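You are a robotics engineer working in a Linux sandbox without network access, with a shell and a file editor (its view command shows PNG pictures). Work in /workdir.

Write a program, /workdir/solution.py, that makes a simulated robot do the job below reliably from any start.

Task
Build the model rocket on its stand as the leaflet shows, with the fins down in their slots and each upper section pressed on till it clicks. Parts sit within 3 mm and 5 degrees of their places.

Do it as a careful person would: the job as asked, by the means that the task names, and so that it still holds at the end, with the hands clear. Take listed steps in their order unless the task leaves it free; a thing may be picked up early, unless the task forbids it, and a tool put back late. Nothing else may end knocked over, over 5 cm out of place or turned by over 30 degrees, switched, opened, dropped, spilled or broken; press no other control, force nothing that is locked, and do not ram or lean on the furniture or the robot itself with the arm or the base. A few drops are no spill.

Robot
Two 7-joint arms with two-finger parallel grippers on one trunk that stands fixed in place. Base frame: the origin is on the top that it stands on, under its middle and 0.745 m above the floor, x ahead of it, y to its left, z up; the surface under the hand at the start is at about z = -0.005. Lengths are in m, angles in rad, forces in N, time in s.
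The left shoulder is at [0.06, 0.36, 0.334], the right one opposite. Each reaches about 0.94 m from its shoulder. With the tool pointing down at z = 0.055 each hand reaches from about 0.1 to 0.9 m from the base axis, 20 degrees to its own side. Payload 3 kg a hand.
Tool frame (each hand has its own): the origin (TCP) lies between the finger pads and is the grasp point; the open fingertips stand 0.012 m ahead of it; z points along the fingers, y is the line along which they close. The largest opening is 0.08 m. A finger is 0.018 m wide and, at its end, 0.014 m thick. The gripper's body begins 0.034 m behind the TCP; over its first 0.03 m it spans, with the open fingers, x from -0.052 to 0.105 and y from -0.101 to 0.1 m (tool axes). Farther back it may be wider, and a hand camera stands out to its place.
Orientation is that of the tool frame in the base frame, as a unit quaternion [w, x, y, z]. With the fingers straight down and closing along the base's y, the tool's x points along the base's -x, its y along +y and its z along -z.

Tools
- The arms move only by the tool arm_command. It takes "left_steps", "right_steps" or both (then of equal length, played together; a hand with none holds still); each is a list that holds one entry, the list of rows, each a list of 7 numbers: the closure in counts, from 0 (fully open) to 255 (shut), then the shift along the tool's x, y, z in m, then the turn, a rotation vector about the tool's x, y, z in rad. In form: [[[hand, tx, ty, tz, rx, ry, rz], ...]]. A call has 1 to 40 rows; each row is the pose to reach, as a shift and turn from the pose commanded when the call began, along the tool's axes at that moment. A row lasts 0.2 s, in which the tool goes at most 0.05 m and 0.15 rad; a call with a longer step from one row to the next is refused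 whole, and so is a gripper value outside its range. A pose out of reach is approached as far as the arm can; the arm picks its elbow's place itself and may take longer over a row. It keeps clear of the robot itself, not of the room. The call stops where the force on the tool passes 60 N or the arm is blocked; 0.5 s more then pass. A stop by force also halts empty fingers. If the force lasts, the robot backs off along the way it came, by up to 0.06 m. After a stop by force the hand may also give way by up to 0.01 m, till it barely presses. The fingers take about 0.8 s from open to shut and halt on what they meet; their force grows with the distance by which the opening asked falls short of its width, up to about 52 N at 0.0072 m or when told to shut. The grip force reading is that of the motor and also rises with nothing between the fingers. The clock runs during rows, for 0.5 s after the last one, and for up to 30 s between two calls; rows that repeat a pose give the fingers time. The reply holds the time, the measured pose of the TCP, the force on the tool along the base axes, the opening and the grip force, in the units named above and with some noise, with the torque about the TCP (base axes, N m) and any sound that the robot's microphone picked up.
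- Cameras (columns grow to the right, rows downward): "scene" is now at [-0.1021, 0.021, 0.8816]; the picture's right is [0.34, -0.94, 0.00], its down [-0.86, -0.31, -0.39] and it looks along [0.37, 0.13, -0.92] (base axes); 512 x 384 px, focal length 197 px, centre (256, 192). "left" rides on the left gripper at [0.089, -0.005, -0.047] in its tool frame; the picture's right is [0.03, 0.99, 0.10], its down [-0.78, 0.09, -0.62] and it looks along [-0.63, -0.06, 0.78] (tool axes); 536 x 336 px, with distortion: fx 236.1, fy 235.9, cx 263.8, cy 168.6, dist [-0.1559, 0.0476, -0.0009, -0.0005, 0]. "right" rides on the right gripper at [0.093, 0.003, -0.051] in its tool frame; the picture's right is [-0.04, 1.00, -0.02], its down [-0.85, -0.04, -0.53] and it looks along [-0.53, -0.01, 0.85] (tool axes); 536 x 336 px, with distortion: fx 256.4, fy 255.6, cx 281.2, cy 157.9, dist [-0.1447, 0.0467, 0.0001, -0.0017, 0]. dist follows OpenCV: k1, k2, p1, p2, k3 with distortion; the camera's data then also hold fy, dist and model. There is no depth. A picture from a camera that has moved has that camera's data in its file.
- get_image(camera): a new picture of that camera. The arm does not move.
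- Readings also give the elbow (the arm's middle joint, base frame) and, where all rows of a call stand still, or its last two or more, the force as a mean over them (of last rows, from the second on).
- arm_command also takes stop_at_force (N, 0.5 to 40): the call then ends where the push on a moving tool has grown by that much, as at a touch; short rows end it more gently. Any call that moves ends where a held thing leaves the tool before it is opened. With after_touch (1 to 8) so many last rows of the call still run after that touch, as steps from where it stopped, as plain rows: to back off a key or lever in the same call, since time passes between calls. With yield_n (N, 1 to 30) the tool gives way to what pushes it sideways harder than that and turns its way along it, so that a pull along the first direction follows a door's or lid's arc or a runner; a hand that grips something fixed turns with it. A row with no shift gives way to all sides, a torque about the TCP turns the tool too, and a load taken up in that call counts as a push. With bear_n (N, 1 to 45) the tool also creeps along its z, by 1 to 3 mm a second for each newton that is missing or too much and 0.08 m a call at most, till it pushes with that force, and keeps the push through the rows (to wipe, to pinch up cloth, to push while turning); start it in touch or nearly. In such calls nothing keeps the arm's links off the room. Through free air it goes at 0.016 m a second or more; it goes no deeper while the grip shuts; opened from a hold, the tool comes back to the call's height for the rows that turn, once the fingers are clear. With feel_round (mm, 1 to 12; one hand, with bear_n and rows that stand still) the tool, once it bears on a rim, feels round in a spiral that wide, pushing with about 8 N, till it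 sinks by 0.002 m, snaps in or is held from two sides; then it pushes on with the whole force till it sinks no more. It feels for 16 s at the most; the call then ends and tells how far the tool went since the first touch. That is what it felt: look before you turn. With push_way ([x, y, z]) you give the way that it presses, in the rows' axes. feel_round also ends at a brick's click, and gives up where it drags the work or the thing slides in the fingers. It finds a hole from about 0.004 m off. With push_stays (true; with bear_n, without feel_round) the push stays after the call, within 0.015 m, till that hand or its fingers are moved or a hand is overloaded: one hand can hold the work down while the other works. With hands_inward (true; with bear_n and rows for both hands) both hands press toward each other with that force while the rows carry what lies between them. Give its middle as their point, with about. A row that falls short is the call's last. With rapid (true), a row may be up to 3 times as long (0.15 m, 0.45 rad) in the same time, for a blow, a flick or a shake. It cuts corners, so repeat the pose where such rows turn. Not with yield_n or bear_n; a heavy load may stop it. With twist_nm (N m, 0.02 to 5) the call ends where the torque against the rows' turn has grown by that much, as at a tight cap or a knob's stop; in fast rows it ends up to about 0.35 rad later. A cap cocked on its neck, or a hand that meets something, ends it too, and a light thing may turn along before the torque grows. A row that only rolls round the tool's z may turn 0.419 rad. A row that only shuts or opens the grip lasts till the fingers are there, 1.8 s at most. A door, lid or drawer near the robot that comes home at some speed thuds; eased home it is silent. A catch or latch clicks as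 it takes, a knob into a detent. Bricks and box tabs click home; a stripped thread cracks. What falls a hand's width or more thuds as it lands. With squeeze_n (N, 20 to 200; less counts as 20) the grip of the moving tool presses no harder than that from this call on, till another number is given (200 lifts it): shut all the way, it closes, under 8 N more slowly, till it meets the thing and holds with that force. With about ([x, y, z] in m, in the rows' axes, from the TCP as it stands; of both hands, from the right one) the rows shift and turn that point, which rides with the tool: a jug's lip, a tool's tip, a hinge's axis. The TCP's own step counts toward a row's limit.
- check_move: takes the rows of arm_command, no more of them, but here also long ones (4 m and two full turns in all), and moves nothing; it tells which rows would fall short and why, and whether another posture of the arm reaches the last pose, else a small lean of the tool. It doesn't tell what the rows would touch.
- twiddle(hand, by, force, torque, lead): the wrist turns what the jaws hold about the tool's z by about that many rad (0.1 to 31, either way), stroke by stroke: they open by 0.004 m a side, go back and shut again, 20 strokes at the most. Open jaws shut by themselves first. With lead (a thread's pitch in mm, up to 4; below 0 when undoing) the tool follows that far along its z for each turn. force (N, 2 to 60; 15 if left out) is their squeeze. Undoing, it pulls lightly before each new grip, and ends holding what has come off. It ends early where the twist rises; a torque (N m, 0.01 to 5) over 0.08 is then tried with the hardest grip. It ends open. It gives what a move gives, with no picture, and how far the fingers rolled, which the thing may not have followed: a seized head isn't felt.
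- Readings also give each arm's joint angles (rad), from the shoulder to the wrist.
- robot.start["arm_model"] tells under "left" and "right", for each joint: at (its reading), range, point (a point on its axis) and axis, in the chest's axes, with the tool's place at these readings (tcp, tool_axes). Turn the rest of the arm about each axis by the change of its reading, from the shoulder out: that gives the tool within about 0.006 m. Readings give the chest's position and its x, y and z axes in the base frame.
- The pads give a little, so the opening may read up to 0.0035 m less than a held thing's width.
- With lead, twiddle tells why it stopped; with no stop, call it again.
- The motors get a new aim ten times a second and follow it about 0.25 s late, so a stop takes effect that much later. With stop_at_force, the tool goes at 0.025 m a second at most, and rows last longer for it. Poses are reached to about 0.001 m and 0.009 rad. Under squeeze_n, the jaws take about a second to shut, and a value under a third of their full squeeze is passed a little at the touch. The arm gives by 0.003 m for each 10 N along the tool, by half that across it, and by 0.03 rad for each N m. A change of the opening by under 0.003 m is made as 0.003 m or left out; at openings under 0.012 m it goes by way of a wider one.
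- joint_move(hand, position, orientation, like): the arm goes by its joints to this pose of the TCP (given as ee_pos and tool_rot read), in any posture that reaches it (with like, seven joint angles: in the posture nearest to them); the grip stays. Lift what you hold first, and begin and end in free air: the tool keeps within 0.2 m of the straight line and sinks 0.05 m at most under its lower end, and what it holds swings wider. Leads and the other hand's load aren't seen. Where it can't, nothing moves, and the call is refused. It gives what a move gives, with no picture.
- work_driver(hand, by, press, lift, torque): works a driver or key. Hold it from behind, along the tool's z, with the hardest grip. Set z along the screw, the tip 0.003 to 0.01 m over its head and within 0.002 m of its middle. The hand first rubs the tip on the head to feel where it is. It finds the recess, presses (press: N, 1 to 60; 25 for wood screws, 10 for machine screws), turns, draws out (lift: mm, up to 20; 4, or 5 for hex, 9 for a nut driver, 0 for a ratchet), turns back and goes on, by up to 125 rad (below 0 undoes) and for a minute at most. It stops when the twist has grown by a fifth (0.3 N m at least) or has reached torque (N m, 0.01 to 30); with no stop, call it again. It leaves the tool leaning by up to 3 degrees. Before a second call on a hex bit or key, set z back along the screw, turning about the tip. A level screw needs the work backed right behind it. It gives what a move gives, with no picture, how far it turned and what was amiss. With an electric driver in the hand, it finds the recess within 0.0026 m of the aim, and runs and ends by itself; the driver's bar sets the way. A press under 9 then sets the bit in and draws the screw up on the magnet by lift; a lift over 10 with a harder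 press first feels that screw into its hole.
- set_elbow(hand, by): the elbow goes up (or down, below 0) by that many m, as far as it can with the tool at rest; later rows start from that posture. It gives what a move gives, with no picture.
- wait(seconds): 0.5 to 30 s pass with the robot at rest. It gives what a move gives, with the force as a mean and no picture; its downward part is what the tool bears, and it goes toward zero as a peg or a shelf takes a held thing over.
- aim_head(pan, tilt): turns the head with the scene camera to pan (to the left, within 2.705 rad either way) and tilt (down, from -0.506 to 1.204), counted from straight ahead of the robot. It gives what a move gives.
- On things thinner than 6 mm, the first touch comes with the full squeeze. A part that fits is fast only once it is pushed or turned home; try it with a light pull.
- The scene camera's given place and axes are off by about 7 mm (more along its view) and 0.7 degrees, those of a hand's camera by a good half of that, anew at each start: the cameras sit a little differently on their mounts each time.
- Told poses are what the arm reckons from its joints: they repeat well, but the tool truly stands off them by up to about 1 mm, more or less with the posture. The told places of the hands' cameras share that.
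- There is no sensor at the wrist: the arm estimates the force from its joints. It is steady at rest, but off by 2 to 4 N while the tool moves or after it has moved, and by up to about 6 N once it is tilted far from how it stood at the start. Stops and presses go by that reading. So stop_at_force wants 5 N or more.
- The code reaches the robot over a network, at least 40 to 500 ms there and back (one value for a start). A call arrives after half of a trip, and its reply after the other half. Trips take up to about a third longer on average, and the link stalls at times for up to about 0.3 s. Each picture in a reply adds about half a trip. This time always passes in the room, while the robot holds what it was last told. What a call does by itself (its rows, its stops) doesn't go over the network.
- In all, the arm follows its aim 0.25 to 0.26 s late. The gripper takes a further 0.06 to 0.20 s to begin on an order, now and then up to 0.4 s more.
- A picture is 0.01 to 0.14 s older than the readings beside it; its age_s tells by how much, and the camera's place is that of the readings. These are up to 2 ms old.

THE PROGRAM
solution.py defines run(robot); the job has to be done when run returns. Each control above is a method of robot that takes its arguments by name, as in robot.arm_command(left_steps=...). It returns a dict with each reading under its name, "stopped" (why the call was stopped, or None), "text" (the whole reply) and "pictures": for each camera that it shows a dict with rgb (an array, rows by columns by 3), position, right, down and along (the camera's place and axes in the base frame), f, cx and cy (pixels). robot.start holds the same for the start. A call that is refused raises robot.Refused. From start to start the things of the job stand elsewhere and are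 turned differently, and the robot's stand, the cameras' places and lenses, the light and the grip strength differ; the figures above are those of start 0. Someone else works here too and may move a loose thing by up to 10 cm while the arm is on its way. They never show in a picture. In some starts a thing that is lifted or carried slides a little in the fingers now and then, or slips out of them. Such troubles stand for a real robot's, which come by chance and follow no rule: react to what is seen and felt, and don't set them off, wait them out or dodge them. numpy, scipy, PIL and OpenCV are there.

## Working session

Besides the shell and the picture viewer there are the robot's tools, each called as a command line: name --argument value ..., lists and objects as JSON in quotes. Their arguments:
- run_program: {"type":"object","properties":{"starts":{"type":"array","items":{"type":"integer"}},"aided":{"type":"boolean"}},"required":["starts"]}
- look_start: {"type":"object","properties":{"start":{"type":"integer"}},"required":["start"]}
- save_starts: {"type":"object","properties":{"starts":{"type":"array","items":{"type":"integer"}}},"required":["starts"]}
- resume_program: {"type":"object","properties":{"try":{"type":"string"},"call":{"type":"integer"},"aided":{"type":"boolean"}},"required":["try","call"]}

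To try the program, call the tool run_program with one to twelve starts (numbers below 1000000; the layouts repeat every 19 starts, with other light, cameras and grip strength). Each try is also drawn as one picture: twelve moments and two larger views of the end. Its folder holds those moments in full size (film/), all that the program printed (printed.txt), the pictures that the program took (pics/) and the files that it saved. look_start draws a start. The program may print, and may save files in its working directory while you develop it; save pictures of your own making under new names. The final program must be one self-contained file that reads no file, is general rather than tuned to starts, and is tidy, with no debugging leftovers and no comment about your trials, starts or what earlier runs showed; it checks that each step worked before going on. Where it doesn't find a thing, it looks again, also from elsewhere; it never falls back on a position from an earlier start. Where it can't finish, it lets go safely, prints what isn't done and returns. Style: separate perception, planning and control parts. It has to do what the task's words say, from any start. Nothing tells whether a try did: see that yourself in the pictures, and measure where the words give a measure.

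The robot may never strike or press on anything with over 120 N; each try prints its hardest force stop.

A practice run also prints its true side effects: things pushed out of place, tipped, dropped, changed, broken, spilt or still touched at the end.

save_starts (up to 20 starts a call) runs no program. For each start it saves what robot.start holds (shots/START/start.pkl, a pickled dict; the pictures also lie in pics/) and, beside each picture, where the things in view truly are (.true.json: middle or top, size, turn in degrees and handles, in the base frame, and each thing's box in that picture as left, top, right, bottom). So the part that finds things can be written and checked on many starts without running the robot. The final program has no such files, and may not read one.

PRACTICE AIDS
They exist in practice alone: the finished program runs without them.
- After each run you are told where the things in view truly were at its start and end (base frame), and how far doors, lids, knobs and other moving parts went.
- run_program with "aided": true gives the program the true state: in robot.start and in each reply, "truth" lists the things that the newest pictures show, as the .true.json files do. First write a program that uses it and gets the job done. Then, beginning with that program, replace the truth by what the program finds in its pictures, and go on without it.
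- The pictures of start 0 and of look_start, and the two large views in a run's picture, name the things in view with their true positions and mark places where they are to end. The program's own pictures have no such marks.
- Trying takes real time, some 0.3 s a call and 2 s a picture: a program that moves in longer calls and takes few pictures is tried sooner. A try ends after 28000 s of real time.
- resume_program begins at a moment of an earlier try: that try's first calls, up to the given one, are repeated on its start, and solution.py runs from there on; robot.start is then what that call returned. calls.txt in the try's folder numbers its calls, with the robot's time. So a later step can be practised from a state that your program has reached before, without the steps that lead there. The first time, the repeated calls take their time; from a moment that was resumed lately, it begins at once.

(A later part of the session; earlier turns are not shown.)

```bash
cd /workdir; cat src/44_plan.py src/60_arm.py
```

```text
# ======================================================================================
# PLANNING: how to hold a part, where to take it from and where to leave it
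# ======================================================================================

ROUND = turn("z", np.radians(np.arange(0, 360, 10)))
STAND_OFF = 0.075   # the open hand comes and goes that far along its fingers
HOVER = 0.04        # a held part comes and goes that far above where it is free

# Where the left hand's camera looks over the table from, at which spot, and its roll.
SURVEY = (((0.5, 0.12, 0.58), (0.48, 0.1), 0), ((0.3, 0.04, 0.48), (0.22, 0.08), -1.57),
          ((0.42, 0.35, 0.58), (0.47, 0.3), 0.6), ((0.36, 0.6, 0.55), (0.36, 0.55), 0))


@dataclasses.dataclass(eq=False)
class Hold:
    """The tool's pose in the frame of a part, the part's width there and the opening to use."""

    pose: np.ndarray
    width: float
    opening: float
    cost: float = 0.0


@dataclasses.dataclass(eq=False)
class Berth:
    """Poses in which a part may be left, each with a cost; base names what it goes onto."""

    poses: np.ndarray
    costs: np.ndarray = 0.0
    base: str = None
    depth: float = 0.0


@dataclasses.dataclass(eq=False)
class Station:
    """A hand holds a part at that pose; its postures at the stand-off and at the hover."""

    side: str
    hold: Hold
    part: np.ndarray
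    back: np.ndarray
    high: np.ndarray
    cost: float = 0.0

    @property
    def tool(self):
        return self.part @ self.hold.pose


# For each kind: the best lean of the fingers from the part's downward axis in degrees, and places
# for the middle of the pads as (x, z, width) in mm, the best first.
GRIPS = {CAN: (0, [(0, 38, 42), (0, 24, 42)]),
         FIN: (8, [(24, 26, 4.1), (30, 21, 4.1)]),
         TUBE: (-65, [(0, 48, 42), (0, 72, 42), (0, 24, 42)]),
         BAY: (-65, [(0, 13, 42), (0, 50, 32)]),
         CONE: (-72, [(0, 14, 32), (0, 33, 31)])}


@functools.lru_cache(maxsize=20)
def holds(kind, size):
    """The ways to hold a part, the best first."""
    best_lean, places = GRIPS[kind]
    body, found = solids_of(Thing(kind, np.eye(4), size)), []
    # How the tool lies at the pads' place: as usual; else the other way round, or by the fingertips.
    manners = [(shift(0, 0, -3 * MM), 0),
               (shift(0, 0, -3 * MM) @ turn("z", np.pi), 2.5) if kind is FIN else (shift(0, 0, -7.5 * MM), 1.5)]
    for (rank, (x, z, width)), change, (manner, extra) in itertools.product(
            enumerate(places), range(-180, 180, 10), manners):
        T = shift(mm([x, 0, z]) * size) @ turn("y", np.radians(180 + best_lean + change)) @ manner
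        if all((solid.distance(carry(T, HAND_BALLS)) > HAND_BALLS[:, 3] + 2 * MM).all() for solid in body):
            cost, width = 0.7 * rank + min(abs(change) / 35, 2) + extra, width * MM * size
            found += [Hold(T, width, width + 0.022, cost), Hold(T, width, width + 0.011, cost + 0.8)]
    return sorted(found, key=lambda hold: hold.cost)


def pushing_holds(part):
    """The ways to push a part down: a fin as it is carried, the others with the fingertips on their top."""
    if part.kind is FIN:
        return holds(FIN, part.size)[:30]
    top = shift(0, 0, part.kind.shape.height * part.size + 0.018)
    return [Hold(top @ turn("y", np.pi + lean), 0.0, 0.0, 10 * abs(lean)) for lean in (0, 0.15, -0.15)]


def between_pads(part, hold):
    """A part that is given in the tool frame, as it lies once the pads have centred it."""
    spin = np.eye(4) if part.kind is FIN else inv(aligned(part.pose, inv(hold.pose))) @ part.pose
    slip = to_step(part.pose @ inv(spin) @ hold.pose) * [1, 0, 1, 0, 1, 0]
    return part.at(from_step(slip) @ inv(hold.pose) @ spin)


def spins(part):
    """The turns of a part about its axis, in degrees, that make no difference to a hand."""
    if part.kind is FIN:
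        return np.zeros(1)
    if part.stands_round:
        return np.arange(0, 360, 10)
    downward = np.degrees(bearing(-part.pose[2]))
    return downward + np.add.outer([0, 180], np.arange(-20, 21, 5)).ravel()


def same_poses(part):
    return part.pose @ turn("z", np.radians(spins(part)))


def shortfall(value, wanted):
    return np.maximum(0, 1 - value / wanted) ** 2


def cheapest(stations):
    return min(filter(None, stations), key=lambda station: station.cost, default=None)


class Planner:
    """Chooses holds, postures and viewpoints for the scene as it is known."""

    AWKWARD = 3.0   # a fin that costs that much more than at the best is worth turning the can for

    def __init__(self, scene, kins):
        self.scene, self.kins, self.failures = scene, kins, []
        self.trunk = trunk_solids([kin.shoulder for kin in kins.values()])

    def parking(self, side):
        mirror = self.kins[side].mirror
        return np.array([-1.5 * mirror, -0.25, 0, -1.9, 0, 1.65, 0.78 * mirror])

    def space(self, side, opening, without=None, load=None, other_q=None):
        """The arm's free space; load is a part in the tool frame. By default the other arm is parked."""
        scene, mate = self.scene, other(side)
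        things = [thing for name, thing in scene.things.items() if name != without]
        solids = sum((solids_of(thing) for thing in things + scene.leaflets + scene.clutter), self.trunk)
        other_arm = arm_obstacle(self.kins[mate], self.parking(mate) if other_q is None else other_q)
        hand = np.vstack([hand_balls(opening)] + ([load_balls(load)] if load else []))
        return Space(self.kins[side], solids, other_arm, scene.floor, scene.yard, hand)

    def survey_postures(self, side, mount):
        """For each shot of the survey, the postures that take it."""
        kin, flip = self.kins[side], -self.kins[side].mirror
        for eye, target, roll in SURVEY[::flip]:
            eye, target = np.array([eye, (*target, 0)]) * [1, flip, 1]
            camera = frame(target - eye, heading(flip * roll + np.pi / 2), eye)
            yield kin.postures((camera @ inv(mount))[None], 60, 0.15)[0]

    def lookouts(self, side, mount, target, distance, suits):
        """Postures from which the hand's camera sees the target, along a way from it that suits."""
        cameras = []
        for slope, angle in itertools.product((0.75, 1.0, 1.25), np.arange(12) * np.pi / 6):
            way = heading(angle) * np.cos(slope) + UP * np.sin(slope)
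            eye = target + way * distance
            if suits(way) and self.scene.open_to(target, eye):
                cameras.append(frame(-way, heading(angle - np.pi / 2), eye))
        return self.kins[side].postures(np.reshape(cameras, (-1, 4, 4)) @ inv(mount), 24, 0.25)[0]

    def stations(self, side, name, hold, poses, rise):
        """For each pose of the part, the cost to take or leave it there, and the two postures for that."""
        kin, space = self.kins[side], self.space(side, hold.opening, name)
        costs, postures = np.full(len(poses), np.inf), np.zeros((len(poses), 2, 7))
        height = space.table_clearance(poses @ hold.pose)
        chosen = np.flatnonzero(height > 1.2 * MM)
        tools = poses[chosen] @ hold.pose
        legs = np.array([[tools @ shift(0, 0, -STAND_OFF * share), raised(tools, rise * share)]
                         for share in (0, 0.3, 0.6, 1)])
        room = space.hand_clearance(legs, table=False).min((0, 1))
        free = room > 1.5 * MM
        if not free.any():
            return costs, postures
        q, index = kin.postures(tools[free], 28 if len(poses) > 12 else 50, 0.12)
        index = np.flatnonzero(free)[index]
        ends = kin.follow(np.array([q, q]), legs[-1][:, index], 3)
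        slack = np.minimum(kin.slack(q), kin.slack(ends).min(0))
        sweep = (norm(ends - q) / [[STAND_OFF], [rise]]).max(0)
        cost = (4 * shortfall(slack, 0.6) + 0.15 * np.maximum(sweep - 3, 0) + 2 * shortfall(room[index], 0.012)
                + shortfall(height[chosen[index]], 0.005) + 0.05 * np.sum(q[:, [2, 4]] ** 2, 1))
        order = [i for i in np.lexsort((cost, index)) if slack[i] > 0.1 and sweep[i] < 11]
        order = [i for n, i in enumerate(order) if n < 10 or index[order[n - 10]] != index[i]]
        gaps = space.link_clearance(np.vstack([q[order], *ends[:, order]])).reshape(3, -1).min(0)
        for i, gap in zip(order, gaps):
            total, j = cost[i] + 2 * shortfall(gap, 0.03), chosen[index[i]]
            if gap > 0 and total < costs[j]:
                costs[j], postures[j] = total, ends[:, i]
        return costs, postures

    def taking(self, side, name, hold):
        return self.stations(side, name, hold, same_poses(self.scene.things[name]), HOVER + 0.02)

    def leaving(self, side, name, hold, berth):
        return self.stations(side, name, hold, berth.poses, HOVER + berth.depth)

    def berth(self, kind):
        """The places in the rocket for a part of that kind."""
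        joint, seats = JOINTS[kind], self.scene.seats(kind)
        poses, costs = seats if kind is FIN else shift(seats[0, :3, 3]) @ ROUND, 0.0
        if kind is CAN:
            costs = np.tile(self.slot_costs(poses).reshape(3, -1).sum(0), 3)
        return Berth(poses, costs - np.min(costs), joint.base.name, joint.depth * MM * self.scene.size)

    def slot_costs(self, can_poses):
        """For poses of the can, how much harder than at the best it is to bring a fin to its first slot."""
        size, joint = self.scene.size, JOINTS[FIN]
        seats = can_poses @ shift(mm(joint.seat) * size)
        fins = [name for name in self.scene.loose(FIN) if name in self.scene.things]
        costs = np.full(len(seats), 20.0)
        for hold, side in itertools.product(holds(FIN, size)[:20], SIDES):
            base = hold.cost + min([self.taking(side, name, hold)[0][0] for name in fins], default=0)
            worth = costs > base + 0.7
            if worth.any():
                later = self.leaving(side, CAN.name, hold, Berth(seats[worth], depth=joint.depth * MM * size))
                costs[worth] = np.minimum(costs[worth], base + later[0])
        return np.minimum(costs - costs.min(), self.AWKWARD)

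    def pick(self, name, berth):
        """The station to take the part from so that it can be left in the berth, or None."""
        part, best, best_cost = self.scene.things[name], None, np.inf
        for hold, side in itertools.product(holds(part.kind, part.size), SIDES):
            base = hold.cost + self.penalty(side, hold)
            if base + 0.3 > best_cost:
                continue
            costs, postures = self.taking(side, name, hold)
            if base + costs.min() < best_cost:
                later = self.leaving(side, name, hold, berth)[0]
                costs = base + costs + [(later + np.roll(berth.costs, round(spin / 10))).min()
                                        for spin in spins(part)]
                i = costs.argmin()
                if costs[i] < best_cost:
                    best, best_cost = Station(side, hold, same_poses(part)[i], *postures[i], costs[i]), costs[i]
        return best

    def penalty(self, side, hold):
        """What a choice costs for being like those that have failed."""
        return sum(1 + 3 * np.exp(-norm(to_step(inv(hold.pose) @ failed.hold.pose) * np.repeat([50, 2], 3)))
                   for failed in self.failures if failed.side == side)

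    def place(self, side, name, hold, berth):
        """The station to leave a part in the berth with that hold, or None."""
        costs, postures = self.leaving(side, name, hold, berth)
        costs = costs + berth.costs + hold.cost + [self.dislike(side, T @ hold.pose) for T in berth.poses]
        i = costs.argmin()
        return Station(side, hold, berth.poses[i], *postures[i], costs[i]) if np.isfinite(costs[i]) else None

    def dislike(self, side, tool):
        """What a tool pose costs for being near those that have failed."""
        return sum(6 * np.exp(-norm(to_step(inv(tool) @ failed.tool) * np.repeat([20, 2], 3)))
                   for failed in self.failures if failed.side == side)

    def push(self, name):
        """The station to push a part down from, or None."""
        part = self.scene.things[name]
        return cheapest(self.place(side, name, hold, Berth(same_poses(part)))
                        for hold, side in itertools.product(pushing_holds(part), SIDES))

    def free_spots(self, name, near):
        """A few places on the table with room all round, between that point and the stand."""
        scene = self.scene
        grid = level_grid(scene.yard + [[-0.08], [0.08]], scene.floor, 0.02).reshape(-1, 3)
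        room = np.min([solid.distance(grid + UP * 0.02) for solid in self.space("left", 0, name).solids], 0)
        way = norm(grid - near) + norm(grid[:, :2] - scene.yard.mean(0))
        free = (room > 0.06) & (grid[:, 0] > 0.1)
        return thin_out(grid[free], (np.minimum(room, 0.12) - 0.1 * way)[free], 0.1)[:4]

    def resting_poses(self, name, rests, near):
        """Poses of a part on the free table; those in one row are the same to a hand."""
        kind = PARTS[name]
        resting = [shift(spot) @ yaw @ at_rest(kind, rest, self.scene.size).pose
                   for spot in self.free_spots(name, near) for rest in rests for yaw in ROUND[::3]]
        return np.reshape(resting, (-1, 1, 4, 4)) @ (ROUND[:1] if kind is FIN else ROUND[::18])

    def stopover(self, name, berth):
        """A berth on the table that the part can be brought to, and from there to the given one; or None."""
        part = self.scene.things[name]
        poses = self.resting_poses(name, part.kind.rests[:1], part.middle)
        costs, limit = np.full((2, len(poses)), np.inf), np.inf
        for hold, side in itertools.product(holds(part.kind, part.size), SIDES):
            if hold.cost > limit or not len(poses):
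                break
            ends = np.array([self.taking(side, name, hold)[0].min() + self.penalty(side, hold),
                             self.leaving(side, name, hold, berth)[0].min()]) + hold.cost
            if (ends < np.median(costs, 1)).any():
                there = self.leaving(side, name, hold, Berth(poses.reshape(-1, 4, 4)))[0]
                costs = np.minimum(costs, ends[:, None] + there.reshape(len(poses), -1).min(1))
                if np.isfinite(costs.sum(0).min()):
                    limit = min(limit, hold.cost + 0.7)
        return Berth(poses[costs.sum(0).argmin()]) if np.isfinite(limit) else None


# ======================================================================================
# CONTROL: one arm
# ======================================================================================

class Trouble(Exception):
    """A step did not work."""


class Dropped(Trouble):
    """The part has left the hand."""


class Moved(Trouble):
    """A thing is not where it was last seen."""

    def __init__(self, name):
        super().__init__(f"{name} is not where it was")


class Stuck(Exception):
    """The job cannot go on."""


@dataclasses.dataclass
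class Load:
    """A part in the hand, given in the tool frame: as it was taken, and as it was last seen."""

    name: str
    hold: Hold
    taken: Thing
    seen: Thing


class Arm:
    """Moves one arm and its gripper and takes pictures with its camera."""

    FULL_OPENING = 0.08
    MOST_ROWS = 40

    def __init__(self, robot, side, readings):
        self.robot, self.side, self.readings = robot, side, readings
        self.kin = Kinematics(robot.start, side)
        self.mount = self.told_mount = inv(self.tool) @ told_pose(robot.start["pictures"][side])
        self.aim, self.opening = self.tool, self.FULL_OPENING
        self.load, self.clicks = None, 0

    def reading(self, name):
        return np.array(self.readings[f"{self.side}_{name}"])

    @property
    def tool(self):
        return pose(Rotation.from_quat(np.roll(self.reading("tool_rot"), -1)).as_matrix(),
                    self.reading("ee_pos"))

    @property
    def q(self):
        return self.kin.from_reading(self.reading("joint angles"))

    @property
    def width(self):
        return float(self.reading("width"))

    @property
    def force(self):
        return self.reading("ft_force")

    def note(self, reply):
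        """Takes in a reply's readings and sounds; tells whether the call ran to its end."""
        self.readings.update(reply)
        self.clicks += bool(re.search(r"heard:.*(snap|click)", reply["text"]))
        return not reply["stopped"]

    def check_load(self, stopped):
        if self.load and stopped:
            self.rest()
        if self.load and self.width < 0.35 * self.load.hold.width:
            raise Dropped(f"{self.load.name} has slipped out of the fingers")

    def steps(self, poses):
        closure = round(255 * (1 - self.opening / self.FULL_OPENING))
        return {f"{self.side}_steps": [[[closure] + to_step(inv(self.aim) @ T).tolist() for T in poses]]}

    def play(self, poses, **options):
        """Runs through the tool poses, one row each; False if the hand was stopped on the way."""
        for first in range(0, len(poses), self.MOST_ROWS):
            rows = poses[first:first + self.MOST_ROWS]
            through = self.note(self.robot.arm_command(**self.steps(rows), **options))
            short = "out of reach" in self.readings["text"] and norm((self.tool - rows[-1])[:3, 3]) > 2 * MM
            self.aim = self.tool if short else rows[-1] if through else self.nearest_on([self.aim, *rows])
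            self.check_load(not through)
            if short and through:
                raise Trouble(f"the {self.side} arm does not reach that far")
            if not through:
                return False
        return True

    def nearest_on(self, way):
        """The pose on the way at which the robot holds the tool after a stop."""
        poses = np.array([T for A, B in zip(way, way[1:]) for T in between(A, B, 0.1 * MM, 0.005)])
        return poses[norm((poses - self.tool)[:, :3] @ np.diag([0.05] * 3 + [1])).sum(1).argmin()]

    def move(self, *goals, speed=0.1, **options):
        """Goes on straight ways through the goals; False if the hand was stopped."""
        legs = zip((self.aim, *goals), goals)
        return self.play([T for A, B in legs for T in between(A, B, 0.2 * speed, 0.1)], **options)

    def reaches(self, *goals):
        return "fall short" not in self.robot.check_move(**self.steps(goals))["text"]

    def grip(self, opening):
        if opening != self.opening:
            self.opening = opening
            self.play([self.aim] * 2)

    def hop(self, q):
        """Goes to the posture by the joints; False if the robot refuses that."""
        T = self.kin.tool(q)
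        try:
            through = self.note(self.robot.joint_move(
                hand=self.side, position=T[:3, 3].tolist(), like=self.kin.to_reading(q).tolist(),
                orientation=np.roll(Rotation.from_matrix(T[:3, :3]).as_quat(), 1).tolist()))
        except self.robot.Refused:
            return False
        self.aim = T if through else self.tool
        self.check_load(not through)
        if not through:
            raise Trouble(f"the {self.side} arm was stopped on its way")
        return True

    def rest(self, seconds=0.5):
        self.note(self.robot.wait(seconds=seconds))

    def look(self):
        """A view from the hand's camera, taken while the hand stands still."""
        for _ in range(3):
            self.rest()
            picture = self.robot.get_image(camera=self.side)["pictures"][self.side]
            tool = told_pose(picture) @ inv(self.told_mount)
            if (abs(to_step(inv(self.tool) @ tool)) < [0.4 * MM] * 3 + [0.004] * 3).all():
                break
        self.check_load(False)
        view = View(picture, tool, self.width)
        view.place(tool @ self.mount)
        return view
```

```bash
cd /workdir; cat src/64_body.py src/26_scene.py dev/trace.py
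```

```text
# ======================================================================================
# CONTROL: getting about and looking round
# ======================================================================================

class Body:
    """Both arms. One works while the other is parked."""

    def __init__(self, robot):
        readings = dict(robot.start)
        self.arms = {side: Arm(robot, side, readings) for side in SIDES}
        self.scene = Scene([arm.kin.shoulder for arm in self.arms.values()])
        self.planner = Planner(self.scene, {side: arm.kin for side, arm in self.arms.items()})

    def space(self, arm):
        load = arm.load and arm.load.seen
        return self.planner.space(arm.side, arm.width, load=load, other_q=self.arms[other(arm.side)].q)

    def parked(self, arm):
        return norm((arm.tool - arm.kin.tool(self.planner.parking(arm.side)))[:3, 3]) < 0.02

    def park(self, arm):
        if not self.parked(arm):
            self.steer(arm, self.planner.parking(arm.side))

    def travel(self, arm, goal):
        self.park(self.arms[other(arm.side)])
        self.steer(arm, goal)

    def steer(self, arm, goal):
        """Brings the arm to a posture through free space, with a new way whenever it strays."""
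        space = self.space(arm)
        for attempt in range(4):
            way = Router(space, arm.q, goal, attempt).find()
            if way is None:
                break
            for q in (q for a, b in zip(way, way[1:]) for q in hops(arm.kin, a, b, 4 / 2 ** attempt)):
                if not arm.hop(q) or abs(arm.q - q).max() > 0.4:
                    break
            if abs(arm.aim - arm.kin.tool(goal)).max() < MM:
                return
        raise Trouble(f"the {arm.side} arm finds no way")

    def ranked(self, arm, postures):
        """The free ones of the postures as (cost, arm, posture); the nearer and freer, the cheaper."""
        room = self.space(arm).clearance(postures)
        costs = norm(postures - arm.q) + 2 * self.parked(arm) + 10 * shortfall(room, 0.04)
        costs += 4 * shortfall(arm.kin.slack(postures), 0.6) + 0.3 * np.sum(postures[:, [2, 4]] ** 2, 1)
        return [(costs[i], arm, postures[i]) for i in np.flatnonzero(room > 0.015)]

    def look_from(self, choices):
        """A view from one of the cheapest of the ranked postures, in a list; empty if none is reached."""
        for _, arm, q in sorted(choices, key=lambda choice: choice[0])[:15:5]:
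            try:
                self.travel(arm, q)
                return [self.look(arm)]
            except Dropped:
                raise
            except Trouble as trouble:
                print(f"Trying another viewpoint: {trouble}.")
        return []

    def look(self, arm):
        """A view from the arm's camera. A held part is refitted in it, and hides what is behind."""
        view, load = arm.look(), arm.load
        if load:
            load.seen, slid = self.scene.in_hand(load.taken, view)
            load.taken = load.seen if slid else load.taken
            view.screens.append(load.seen.at(view.tool @ load.seen.pose))
        return view

    def look_at(self, target, distance, count=3, suits=lambda way: True):
        """Up to that many views of the target from different sides."""
        arms = [arm for arm in self.arms.values() if arm.load] or self.arms.values()
        views = []

        def fresh(way):
            return suits(way) and all(angle_between(way, view.eye - target) > 0.65 for view in views)

        for far in (1, 1, 1, 1.3, 1.6, 2)[3 - count:]:
            if len(views) < count:
                views += self.look_from([choice for arm in arms for choice in self.ranked(
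                    arm, self.planner.lookouts(arm.side, arm.mount, target, distance * far, fresh))])
        return views

    def overview(self, arm):
        """Views of the arm's half of the table from high above."""
        return [view for postures in self.planner.survey_postures(arm.side, arm.mount)
                for view in self.look_from(self.ranked(arm, postures))]

    def explore(self):
        """Calibrates the hands' cameras and finds the kit and what stands round it."""
        scene, views = self.scene, {}
        for side, arm in self.arms.items():
            arm.move(raised(arm.aim, max(0.01, 0.47 - arm.aim[2, 3])), speed=0.2)
            views[side] = [arm.look()]
        for side, arm in self.arms.items():
            views[side] += self.overview(arm)
            arm.mount = calibrate_mount(views[side])
            for view in views[side]:
                view.place(view.tool @ arm.mount)
        views = sum(views.values(), [])
        scene.leaflets = find_leaflets(scene.floor, views, scene.robot)
        scene.survey(views)
        scene.clutter = find_clutter(scene.floor, views, scene.others())
        views = self.close_views(STAND.name, self.stereo_views)
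        if len(views) > 1:
            scene.gauge(views)

    def stereo_views(self, target, distance):
        """A view of the target and more from either side with the hand not turned: they give true sizes."""
        views = self.look_at(target, distance, 1)
        arm = min(self.arms.values(), key=self.parked)
        for tool in [view.tool @ shift(0, aside, 0) for view in views for aside in (0.09, -0.09)]:
            views += self.look_from(self.ranked(arm, arm.kin.postures(tool[None], 60, 0.15)[0]))
        return views

    def close_views(self, name, look):
        """Close views that show the thing; it is searched for if it is not where it was."""
        for _ in range(3):
            self.search(name)
            views = look(self.scene.things[name].middle, 0.19)
            if views and self.scene.track(name, views):
                return views
            self.scene.lose(name)
        raise Stuck(f"the {name} cannot be made out")

    def search(self, name):
        """Looks for a missing thing: where it was last seen, then all over the table, then into its corners."""
        scene = self.scene
        hint = scene.lost.get(name) or name in FINS and scene.things.get(HOLDER.name)
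        if name not in scene.things and hint:
            self.search_round(hint.middle)
        if name not in scene.things:
            scene.survey([view for arm in self.arms.values() for view in self.overview(arm)])
        for spot in itertools.product((0.35, 0.1), (0, 0.2, -0.2, 0.5, -0.5)):
            if name not in scene.things:
                self.search_round(np.array(spot))
        if name not in scene.things:
            raise Stuck(f"{name} is nowhere to be seen")

    def search_round(self, spot):
        views = self.look_at(np.r_[spot[:2], self.scene.floor + 0.02], 0.33)
        if views:
            self.scene.survey(views, around(spot, 0.2))


# ======================================================================================
# PERCEPTION: what is known of the table
# ======================================================================================

FINS = ("fin 1", "fin 2", "fin 3")
PARTS = {CAN.name: CAN, **dict.fromkeys(FINS, FIN), TUBE.name: TUBE, BAY.name: BAY, CONE.name: CONE}
KIT = {HOLDER.name: HOLDER, STAND.name: STAND, **PARTS}


def around(point, reach):
    return point[:2] + np.array([[-reach], [reach]])


def swivelled(thing, pivot, angles):
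    """The thing, turned by each angle about the upright through the pivot."""
    return [thing.at(T) for T in shift(pivot) @ turn("z", angles) @ shift(-pivot) @ thing.pose]


class Scene:
    """The table's height, the kit's size, and each thing where it was last seen."""

    def __init__(self, shoulders):
        self.floor, self.size = -0.005, 1.0
        self.robot, self.leaflets, self.clutter = trunk(shoulders), [], []
        self.things, self.lost = {}, {}
        self.built = [STAND.name]

    def others(self, *names):
        return self.robot + self.leaflets + [t for name, t in self.things.items() if name not in names]

    def loose(self, kind):
        """The names of the parts of that kind that are not in the rocket yet."""
        return [name for name in PARTS if PARTS[name] is kind and name not in self.built]

    @property
    def yard(self):
        """The rectangle that holds the kit."""
        points = [thing.middle[:2] for thing in {**self.lost, **self.things}.values()] or [(-1, 0)]
        return np.array([np.min(points, 0), np.max(points, 0)])

    def open_to(self, point, eye):
        """Whether neither the robot nor a leaflet stands between the point and the eye."""
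        return not any(thing.kind.shape.hides(thing.local(point[None]), thing.local(eye), 0.004)[0]
                       for thing in self.robot + self.leaflets)

    def seats(self, kind):
        """The free places in the rocket for a part of that kind."""
        joint = JOINTS[kind]
        top = self.things[joint.base.name].place(0, 0, joint.seat[2] + joint.depth)
        top = frame(UP, top[:3, 0], top[:3, 3])
        down = shift(mm([joint.seat[0], 0, -joint.depth]) * self.size)
        seats = top @ turn("z", np.arange(3 if kind is FIN else 1) * THIRD) @ down
        taken = [self.things[name].pose for name in self.built if name in FINS and kind is FIN]
        return np.array([T for T in seats if all(T[:3, 0] @ fin[:3, 0] < 0.5 for fin in taken)])

    def seat(self, kind, like):
        """The free place for a part of that kind that is most like the pose."""
        seat = max(self.seats(kind), key=lambda T: T[:3, 0] @ like[:3, 0])
        return seat if kind is FIN else aligned(seat, like)

    def group(self, name):
        """The names of the things that stand together with this one: the rocket, or the holder and its fins."""
        if name in self.built:
            return self.built
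        holder = self.things.get(HOLDER.name)
        rack = [other_name for other_name in (HOLDER.name, *FINS) if holder and other_name in self.things
                and (abs(holder.local(self.things[other_name].middle)) < [0.06, 0.016, 0.04]).all()]
        return rack if name in rack else [name]

    def lose(self, name):
        for member in self.group(name):
            self.lost[member] = self.things.pop(member)

    def move(self, name, thing):
        """Notes a thing's new pose. With a part of the rocket, the others shift and turn too."""
        if name in self.built:
            old, new = (frame(UP, T[:3, 0], T[:3, 3] * [1, 1, 0]) for T in (self.things[name].pose, thing.pose))
            for member in self.built:
                self.things[member] = self.things[member].at(new @ inv(old) @ self.things[member].pose)
        self.things[name] = thing

    def track(self, name, views):
        """Refits a resting thing near its known pose; False if the views do not show it there."""
        thing, others = self.things[name], self.others(name)
        yaws = np.array([0, -0.08, 0.08, -0.16, 0.16])
        if thing.stands_round:
            yaws = np.arange(-10, 10) * THIRD / 20 if thing.kind is CAN else yaws[:1]
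        guess = slide(swivelled(thing, thing.middle, yaws), views, lattice([0.01, 0.01, 0], 0.0008), others)
        found = fit(guess, views, [0.002, 0.002, 0.0015, 0.004, 0.004, 0.05, 0], others)
        if likeness(found, views, others) < 0.7:
            return False
        self.move(name, found)
        return True

    def gauge(self, views):
        """Takes the kit's size and the table's height from close views of the bare stand."""
        stand, others = self.things[STAND.name], self.others(STAND.name)
        sized = [Thing(STAND, stand.pose, stand.size + change) for change in np.arange(-3, 4) * 0.012]
        stand = slide(sized, views, lattice([0.005] * 3, 0.001), others)
        stand = self.things[STAND.name] = fit(stand, views, [0.003, 0.003, 0.003, 0, 0, 0, 0.02], others)
        for name, thing in self.things.items():
            if thing is not stand:
                sized = Thing(thing.kind, thing.pose, thing.size if thing.kind is HOLDER else stand.size)
                offset = np.r_[(thing.middle - sized.middle)[:2], stand.pose[2, 3] - self.floor]
                self.things[name] = sized.at(shift(offset) @ thing.pose)
        self.floor, self.size = stand.pose[2, 3], stand.size

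    def survey(self, views, area=WORK_AREA):
        """Adds what the views show, within the area, of the things that are missing."""
        for name in (HOLDER.name, STAND.name, *FINS, TUBE.name, CONE.name, BAY.name, CAN.name):
            thing = None if name in self.things else self.seek(name, views, area)
            if thing:
                self.things[name], before = thing, self.lost.pop(name, None)
                self.clutter = [lump for lump in self.clutter if norm(lump.middle - thing.middle) > thing.reach]
                if name == STAND.name and before:
                    self.restore_rocket(before, views)
                elif name == STAND.name:
                    self.floor, self.size = thing.pose[2, 3], thing.size

    def seek(self, name, views, area):
        kind, others = KIT[name], self.others()
        if kind is FIN and HOLDER.name in self.things:
            fin = fin_in_holder(self.things[HOLDER.name], self.size, views, others)
            if fin or name not in self.lost:
                return fin
        if name in self.lost:
            return find(kind, self.lost[name].size, self.floor, views, others, area)
        gauged = STAND.name in self.things and kind is not HOLDER
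        return find(kind, self.size, self.floor, views, others, area, (0.001, 0) if gauged else (0.004, 0.04))

    def restore_rocket(self, old_stand, views):
        """Puts the built parts onto the stand where it was found again, turned as the views show."""
        pivot, yaws = self.things[STAND.name].middle, np.radians(np.arange(0, 360, 3))
        parts = {name: self.lost.pop(name) for name in self.built[1:]}
        turned_parts = [swivelled(part.at(shift(pivot - old_stand.middle) @ part.pose), pivot, yaws)
                        for part in parts.values()]
        if parts:
            self.things.update(zip(parts, max(zip(*turned_parts), key=lambda group: sum(
                clarity(part, views, set(group) - {part}) for part in group if part.kind in (CAN, FIN)))))

    def on_rocket(self, name, views):
        """The part as it sits at or over a free place in the rocket, and its height over that; or None."""
        kind, others, best, best_merit = PARTS[name], self.others(name), None, 0.7
        depth = JOINTS[kind].depth * MM * self.size
        for seat in self.seats(kind):
            part = Thing(kind, shift(0, 0, depth / 2 - 0.0025) @ seat, self.size)
            guesses = swivelled(part, part.middle, np.arange(20 if kind is CAN else 1) * THIRD / 20)
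            part = slide(guesses, views, lattice([0.001, 0.001, depth / 2], 0.001), others)
            part = slide([part], views, lattice([0.002] * 3, 0.0007), others)
            part = fit(part, views, [0.001, 0.001, 0.002, 0.01, 0.01, 0.05, 0], others)
            merit = likeness(part, views, others)
            if merit > best_merit:
                best, best_merit = (part, part.pose[2, 3] - seat[2, 3]), merit
        return best

    def in_hand(self, part, view):
        """Refits a part that is given in the tool frame; also tells whether it has slid in the fingers."""
        tool, others = view.tool, self.others()
        near = fit(part.at(tool @ part.pose), [view], [0.0007, 0.0002, 0.0007, 0.003, 0.01, 0.003, 0], others, tool)
        guesses = [part.at(T) for T in tool @ turn("y", np.arange(-10, 11) * 0.04) @ part.pose]
        far = slide(guesses, [view], lattice([0.014, 0, 0.014], 0.001) @ tool[:3, :3].T, others)
        far = fit(far, [view], [0.003, 0.0002, 0.003, 0.003, 0.04, 0.003, 0], others, tool)
        slid = clarity(far, [view], others) > clarity(near, [view], others) + 0.1
        return part.at(inv(tool) @ (far if slid else near).pose), slid


# development-only logging
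import traceback
LOG=[]; TILES=[]; EVENTS=[]; NOW={}; VIEWS=[]; HOPS=[]
_print=print
def say(*a): _print('%6.1f'%NOW.get('t',0),*a)
def print(*a): EVENTS.append('%.0f '%NOW.get('t',0)+' '.join(map(str,a))); say('>>>',*a)
def wrapm(cls,name):
    def deco(f):
        old=getattr(cls,name); setattr(cls,name,lambda self,*a,**k: f(old,self,*a,**k))
    return deco
def mmv(v): return (np.asarray(v)*1000).round(1).tolist()
def dump(t): return (t.kind.name,t.pose,t.size)
def addtile(th,views,others,label):
    for v in views[-1:]:
        p=Trace(v,th,others).pixels; c=v.project(th.corners).clip([0,0],v.size)
        im=tile(v,p[::2],(c.min(0)+c.max(0))/2,int(np.ptp(c,axis=0).max()+50),300,.7)
        cv2.putText(im,'%d %s'%(len(LOG),label),(2,14),0,.45,(255,255,0),1); TILES.append(im)
def record(what,scene,name,views,before,after):
    LOG.append(dict(what=what,name=name,views=[v.number for v in views],screens=[[dump(t) for t in v.screens[1:]] for v in views],before=before and dump(before),after=after and dump(after),things={n:dump(t) for n,t in scene.things.items()},built=list(scene.built),floor=scene.floor,size=scene.size,leaflets=[dump(t) for t in scene.leaflets],t=NOW['t']))
@wrapm(Arm,'note')
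def _(old,self,r):
    NOW['t']=r['time_s']; NOW['n']=NOW.get('n',0)+1; out=old(self,r)
    x=[l[:200] for l in extra(r) if 'changed by as much' not in l and not l.startswith('truth')]
    if x: say('   reply',NOW['n'],x)
    if any('heard' in l and 'snap' not in l for l in x): EVENTS.append('%.0f %s'%(NOW['t'],[l for l in x if 'heard' in l]))
    return out
@wrapm(Arm,'reaches')
def _(old,self,*g):
    NOW['n']+=1; t=self.robot.check_move(**self.steps(g))['text']
    if 'fall short' in t: say('   check',t[:250])
    return 'fall short' not in t
@wrapm(Arm,'hop')
def _(old,self,q):
    q0=self.q; jm=self.robot.joint_move
    class R:
        Refused=self.robot.Refused
        def joint_move(**k):
            try: return jm(**k)
            except R.Refused as e: say('   why',str(e)[:300]); raise
        wait=self.robot.wait
    robot,self.robot=self.robot,R
    try: out=old(self,q)
    finally: self.robot=robot
    HOPS.append((self.side,q0,q,self.q,out,NOW['t']))
    if not out: say('   REFUSED hop',self.side,self.q,q); EVENTS.append('%.0f refused'%NOW['t'])
    elif abs(self.q-q).max()>.3: say('   hop dev',self.side,self.q,q)
    return out
@wrapm(Arm,'look')
def _(old,self):
    v=old(self); v.number=len(VIEWS); VIEWS.append(v); NOW['n']+=1; return v
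@wrapm(Scene,'track')
def _(old,self,name,views):
    b=self.things[name]; out=old(self,name,views); a=self.things[name]; o=self.others(name)
    say('track',len(LOG),name,out,mmv(a.middle-b.middle),np.degrees(to_step(a.pose@inv(b.pose))[3:]).round(1).tolist(),'like %.2f'%likeness(a,views,o))
    addtile(a,views,o,'track '+name); record('track',self,name,views,b,a); return out
@wrapm(Scene,'gauge')
def _(old,self,views):
    b=(self.floor,self.size); t=self.things['stand']; old(self,views); say('gauge',np.round(b,4),'->','%.4f %.4f'%(self.floor,self.size),self.things['stand'].middle); record('gauge',self,'stand',views,t,self.things['stand'])
@wrapm(Scene,'survey')
def _(old,self,views,*a):
    b=set(self.things); record('survey',self,None,views,None,None); LOG[-1].update(lost={n:dump(t) for n,t in self.lost.items()},area=a); old(self,views,*a); say('survey',len(LOG)-1,len(views),{n:t.middle.round(3).tolist() for n,t in self.things.items() if n not in b},'missing',[n for n in KIT if n not in self.things])
@wrapm(Scene,'on_rocket')
def _(old,self,name,views):
    out=old(self,name,views); o=self.others(name)
    say('on_rocket',len(LOG),name,out and ('h %.1f like %.2f'%(out[1]*1000,likeness(out[0],views,o)),mmv((out[0].pose-self.seat(out[0].kind,out[0].pose))[:2,3])))
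    addtile(out[0] if out else self.things[name],views,o,'seat '+name); record('on_rocket',self,name,views,None,out and out[0]); return out
@wrapm(Scene,'in_hand')
def _(old,self,part,view):
    a,slid=old(self,part,view); w=a.at(view.tool@a.pose); o=self.others()
    say('in_hand',len(LOG),part.kind.name,'SLID' if slid else '',mmv((a.pose-part.pose)[:3,3]),np.degrees(to_step(a.pose@inv(part.pose))[3:]).round(1).tolist(),'clar %.2f'%clarity(w,[view],o),'w',view.opening)
    if slid: EVENTS.append('%.0f slid %s %s'%(NOW['t'],part.kind.name,mmv(to_step(a.pose@inv(part.pose))[[0,2,4]])))
    addtile(w,[view],o,'hand'); record('in_hand',self,part.kind.name,[view],part,a); return a,slid
@wrapm(Builder,'choose')
def _(old,self,kind):
    t=time.process_time(); n,s,b=old(self,kind); say('=== CHOOSE call',NOW['n'],n,s.side,'lean %.0f hold %.1f cost %.1f'%(np.degrees(np.arctan2(-s.hold.pose[0,2],-s.hold.pose[2,2])),s.hold.cost,s.cost),b.base,'%.0fs'%(time.process_time()-t)); return n,s,b
@wrapm(Joiner,'miss_in_touch')
def _(old,self):
    b=self.offset(self.arm.tool); m=old(self); NOW['pecks']=NOW.get('pecks',0)+1; say('  peck',mmv(b),'seen',mmv(self.offset(self.arm.tool)),'miss',mmv(m@self.mouth[:3,:3])); return m
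@wrapm(Joiner,'enter')
def _(old,self):
    NOW['pecks']=0
    try: old(self); say('  entered',mmv(self.offset(self.arm.tool)@self.mouth[:3,:3]))
    finally: NOW.setdefault('P',[]).append(NOW['pecks'])
@wrapm(Joiner,'lower')
def _(old,self):
    old(self); say('  lowered',mmv(self.offset(self.arm.tool)+UP*self.depth))
@wrapm(Arm,'move')
def _(old,self,*g,**k):
    out=old(self,*g,**k)
    if not out and k.get('stop_at_force') not in (6,11): say('   stop',k,mmv((self.tool-g[-1])[:3,3]),self.force)
    return out
_run=run
def run(robot):
    t=time.process_time()
    try: _run(robot)
    except Exception: EVENTS.append(traceback.format_exc()[-900:]); traceback.print_exc()
    for i in range(0,len(TILES),24): sheet(TILES[i:i+24],6,f'fit{i//24}.jpg')
    pickle.dump(dict(log=LOG,hops=HOPS,views=[dict(pic=dict(v.picture,rgb=cv2.imencode('.png',v.rgb)[1]),tool=v.tool,pose=v.pose,opening=v.opening) for v in VIEWS]),open('log.pkl','wb'))
    _print('\n'*2500); _print('t %.0f cpu %.0f calls %d pics %d pecks %s'%(NOW['t'],time.process_time()-t,NOW['n'],len(VIEWS),NOW.get('P'))); _print('\n'.join(EVENTS[-14:]))
```

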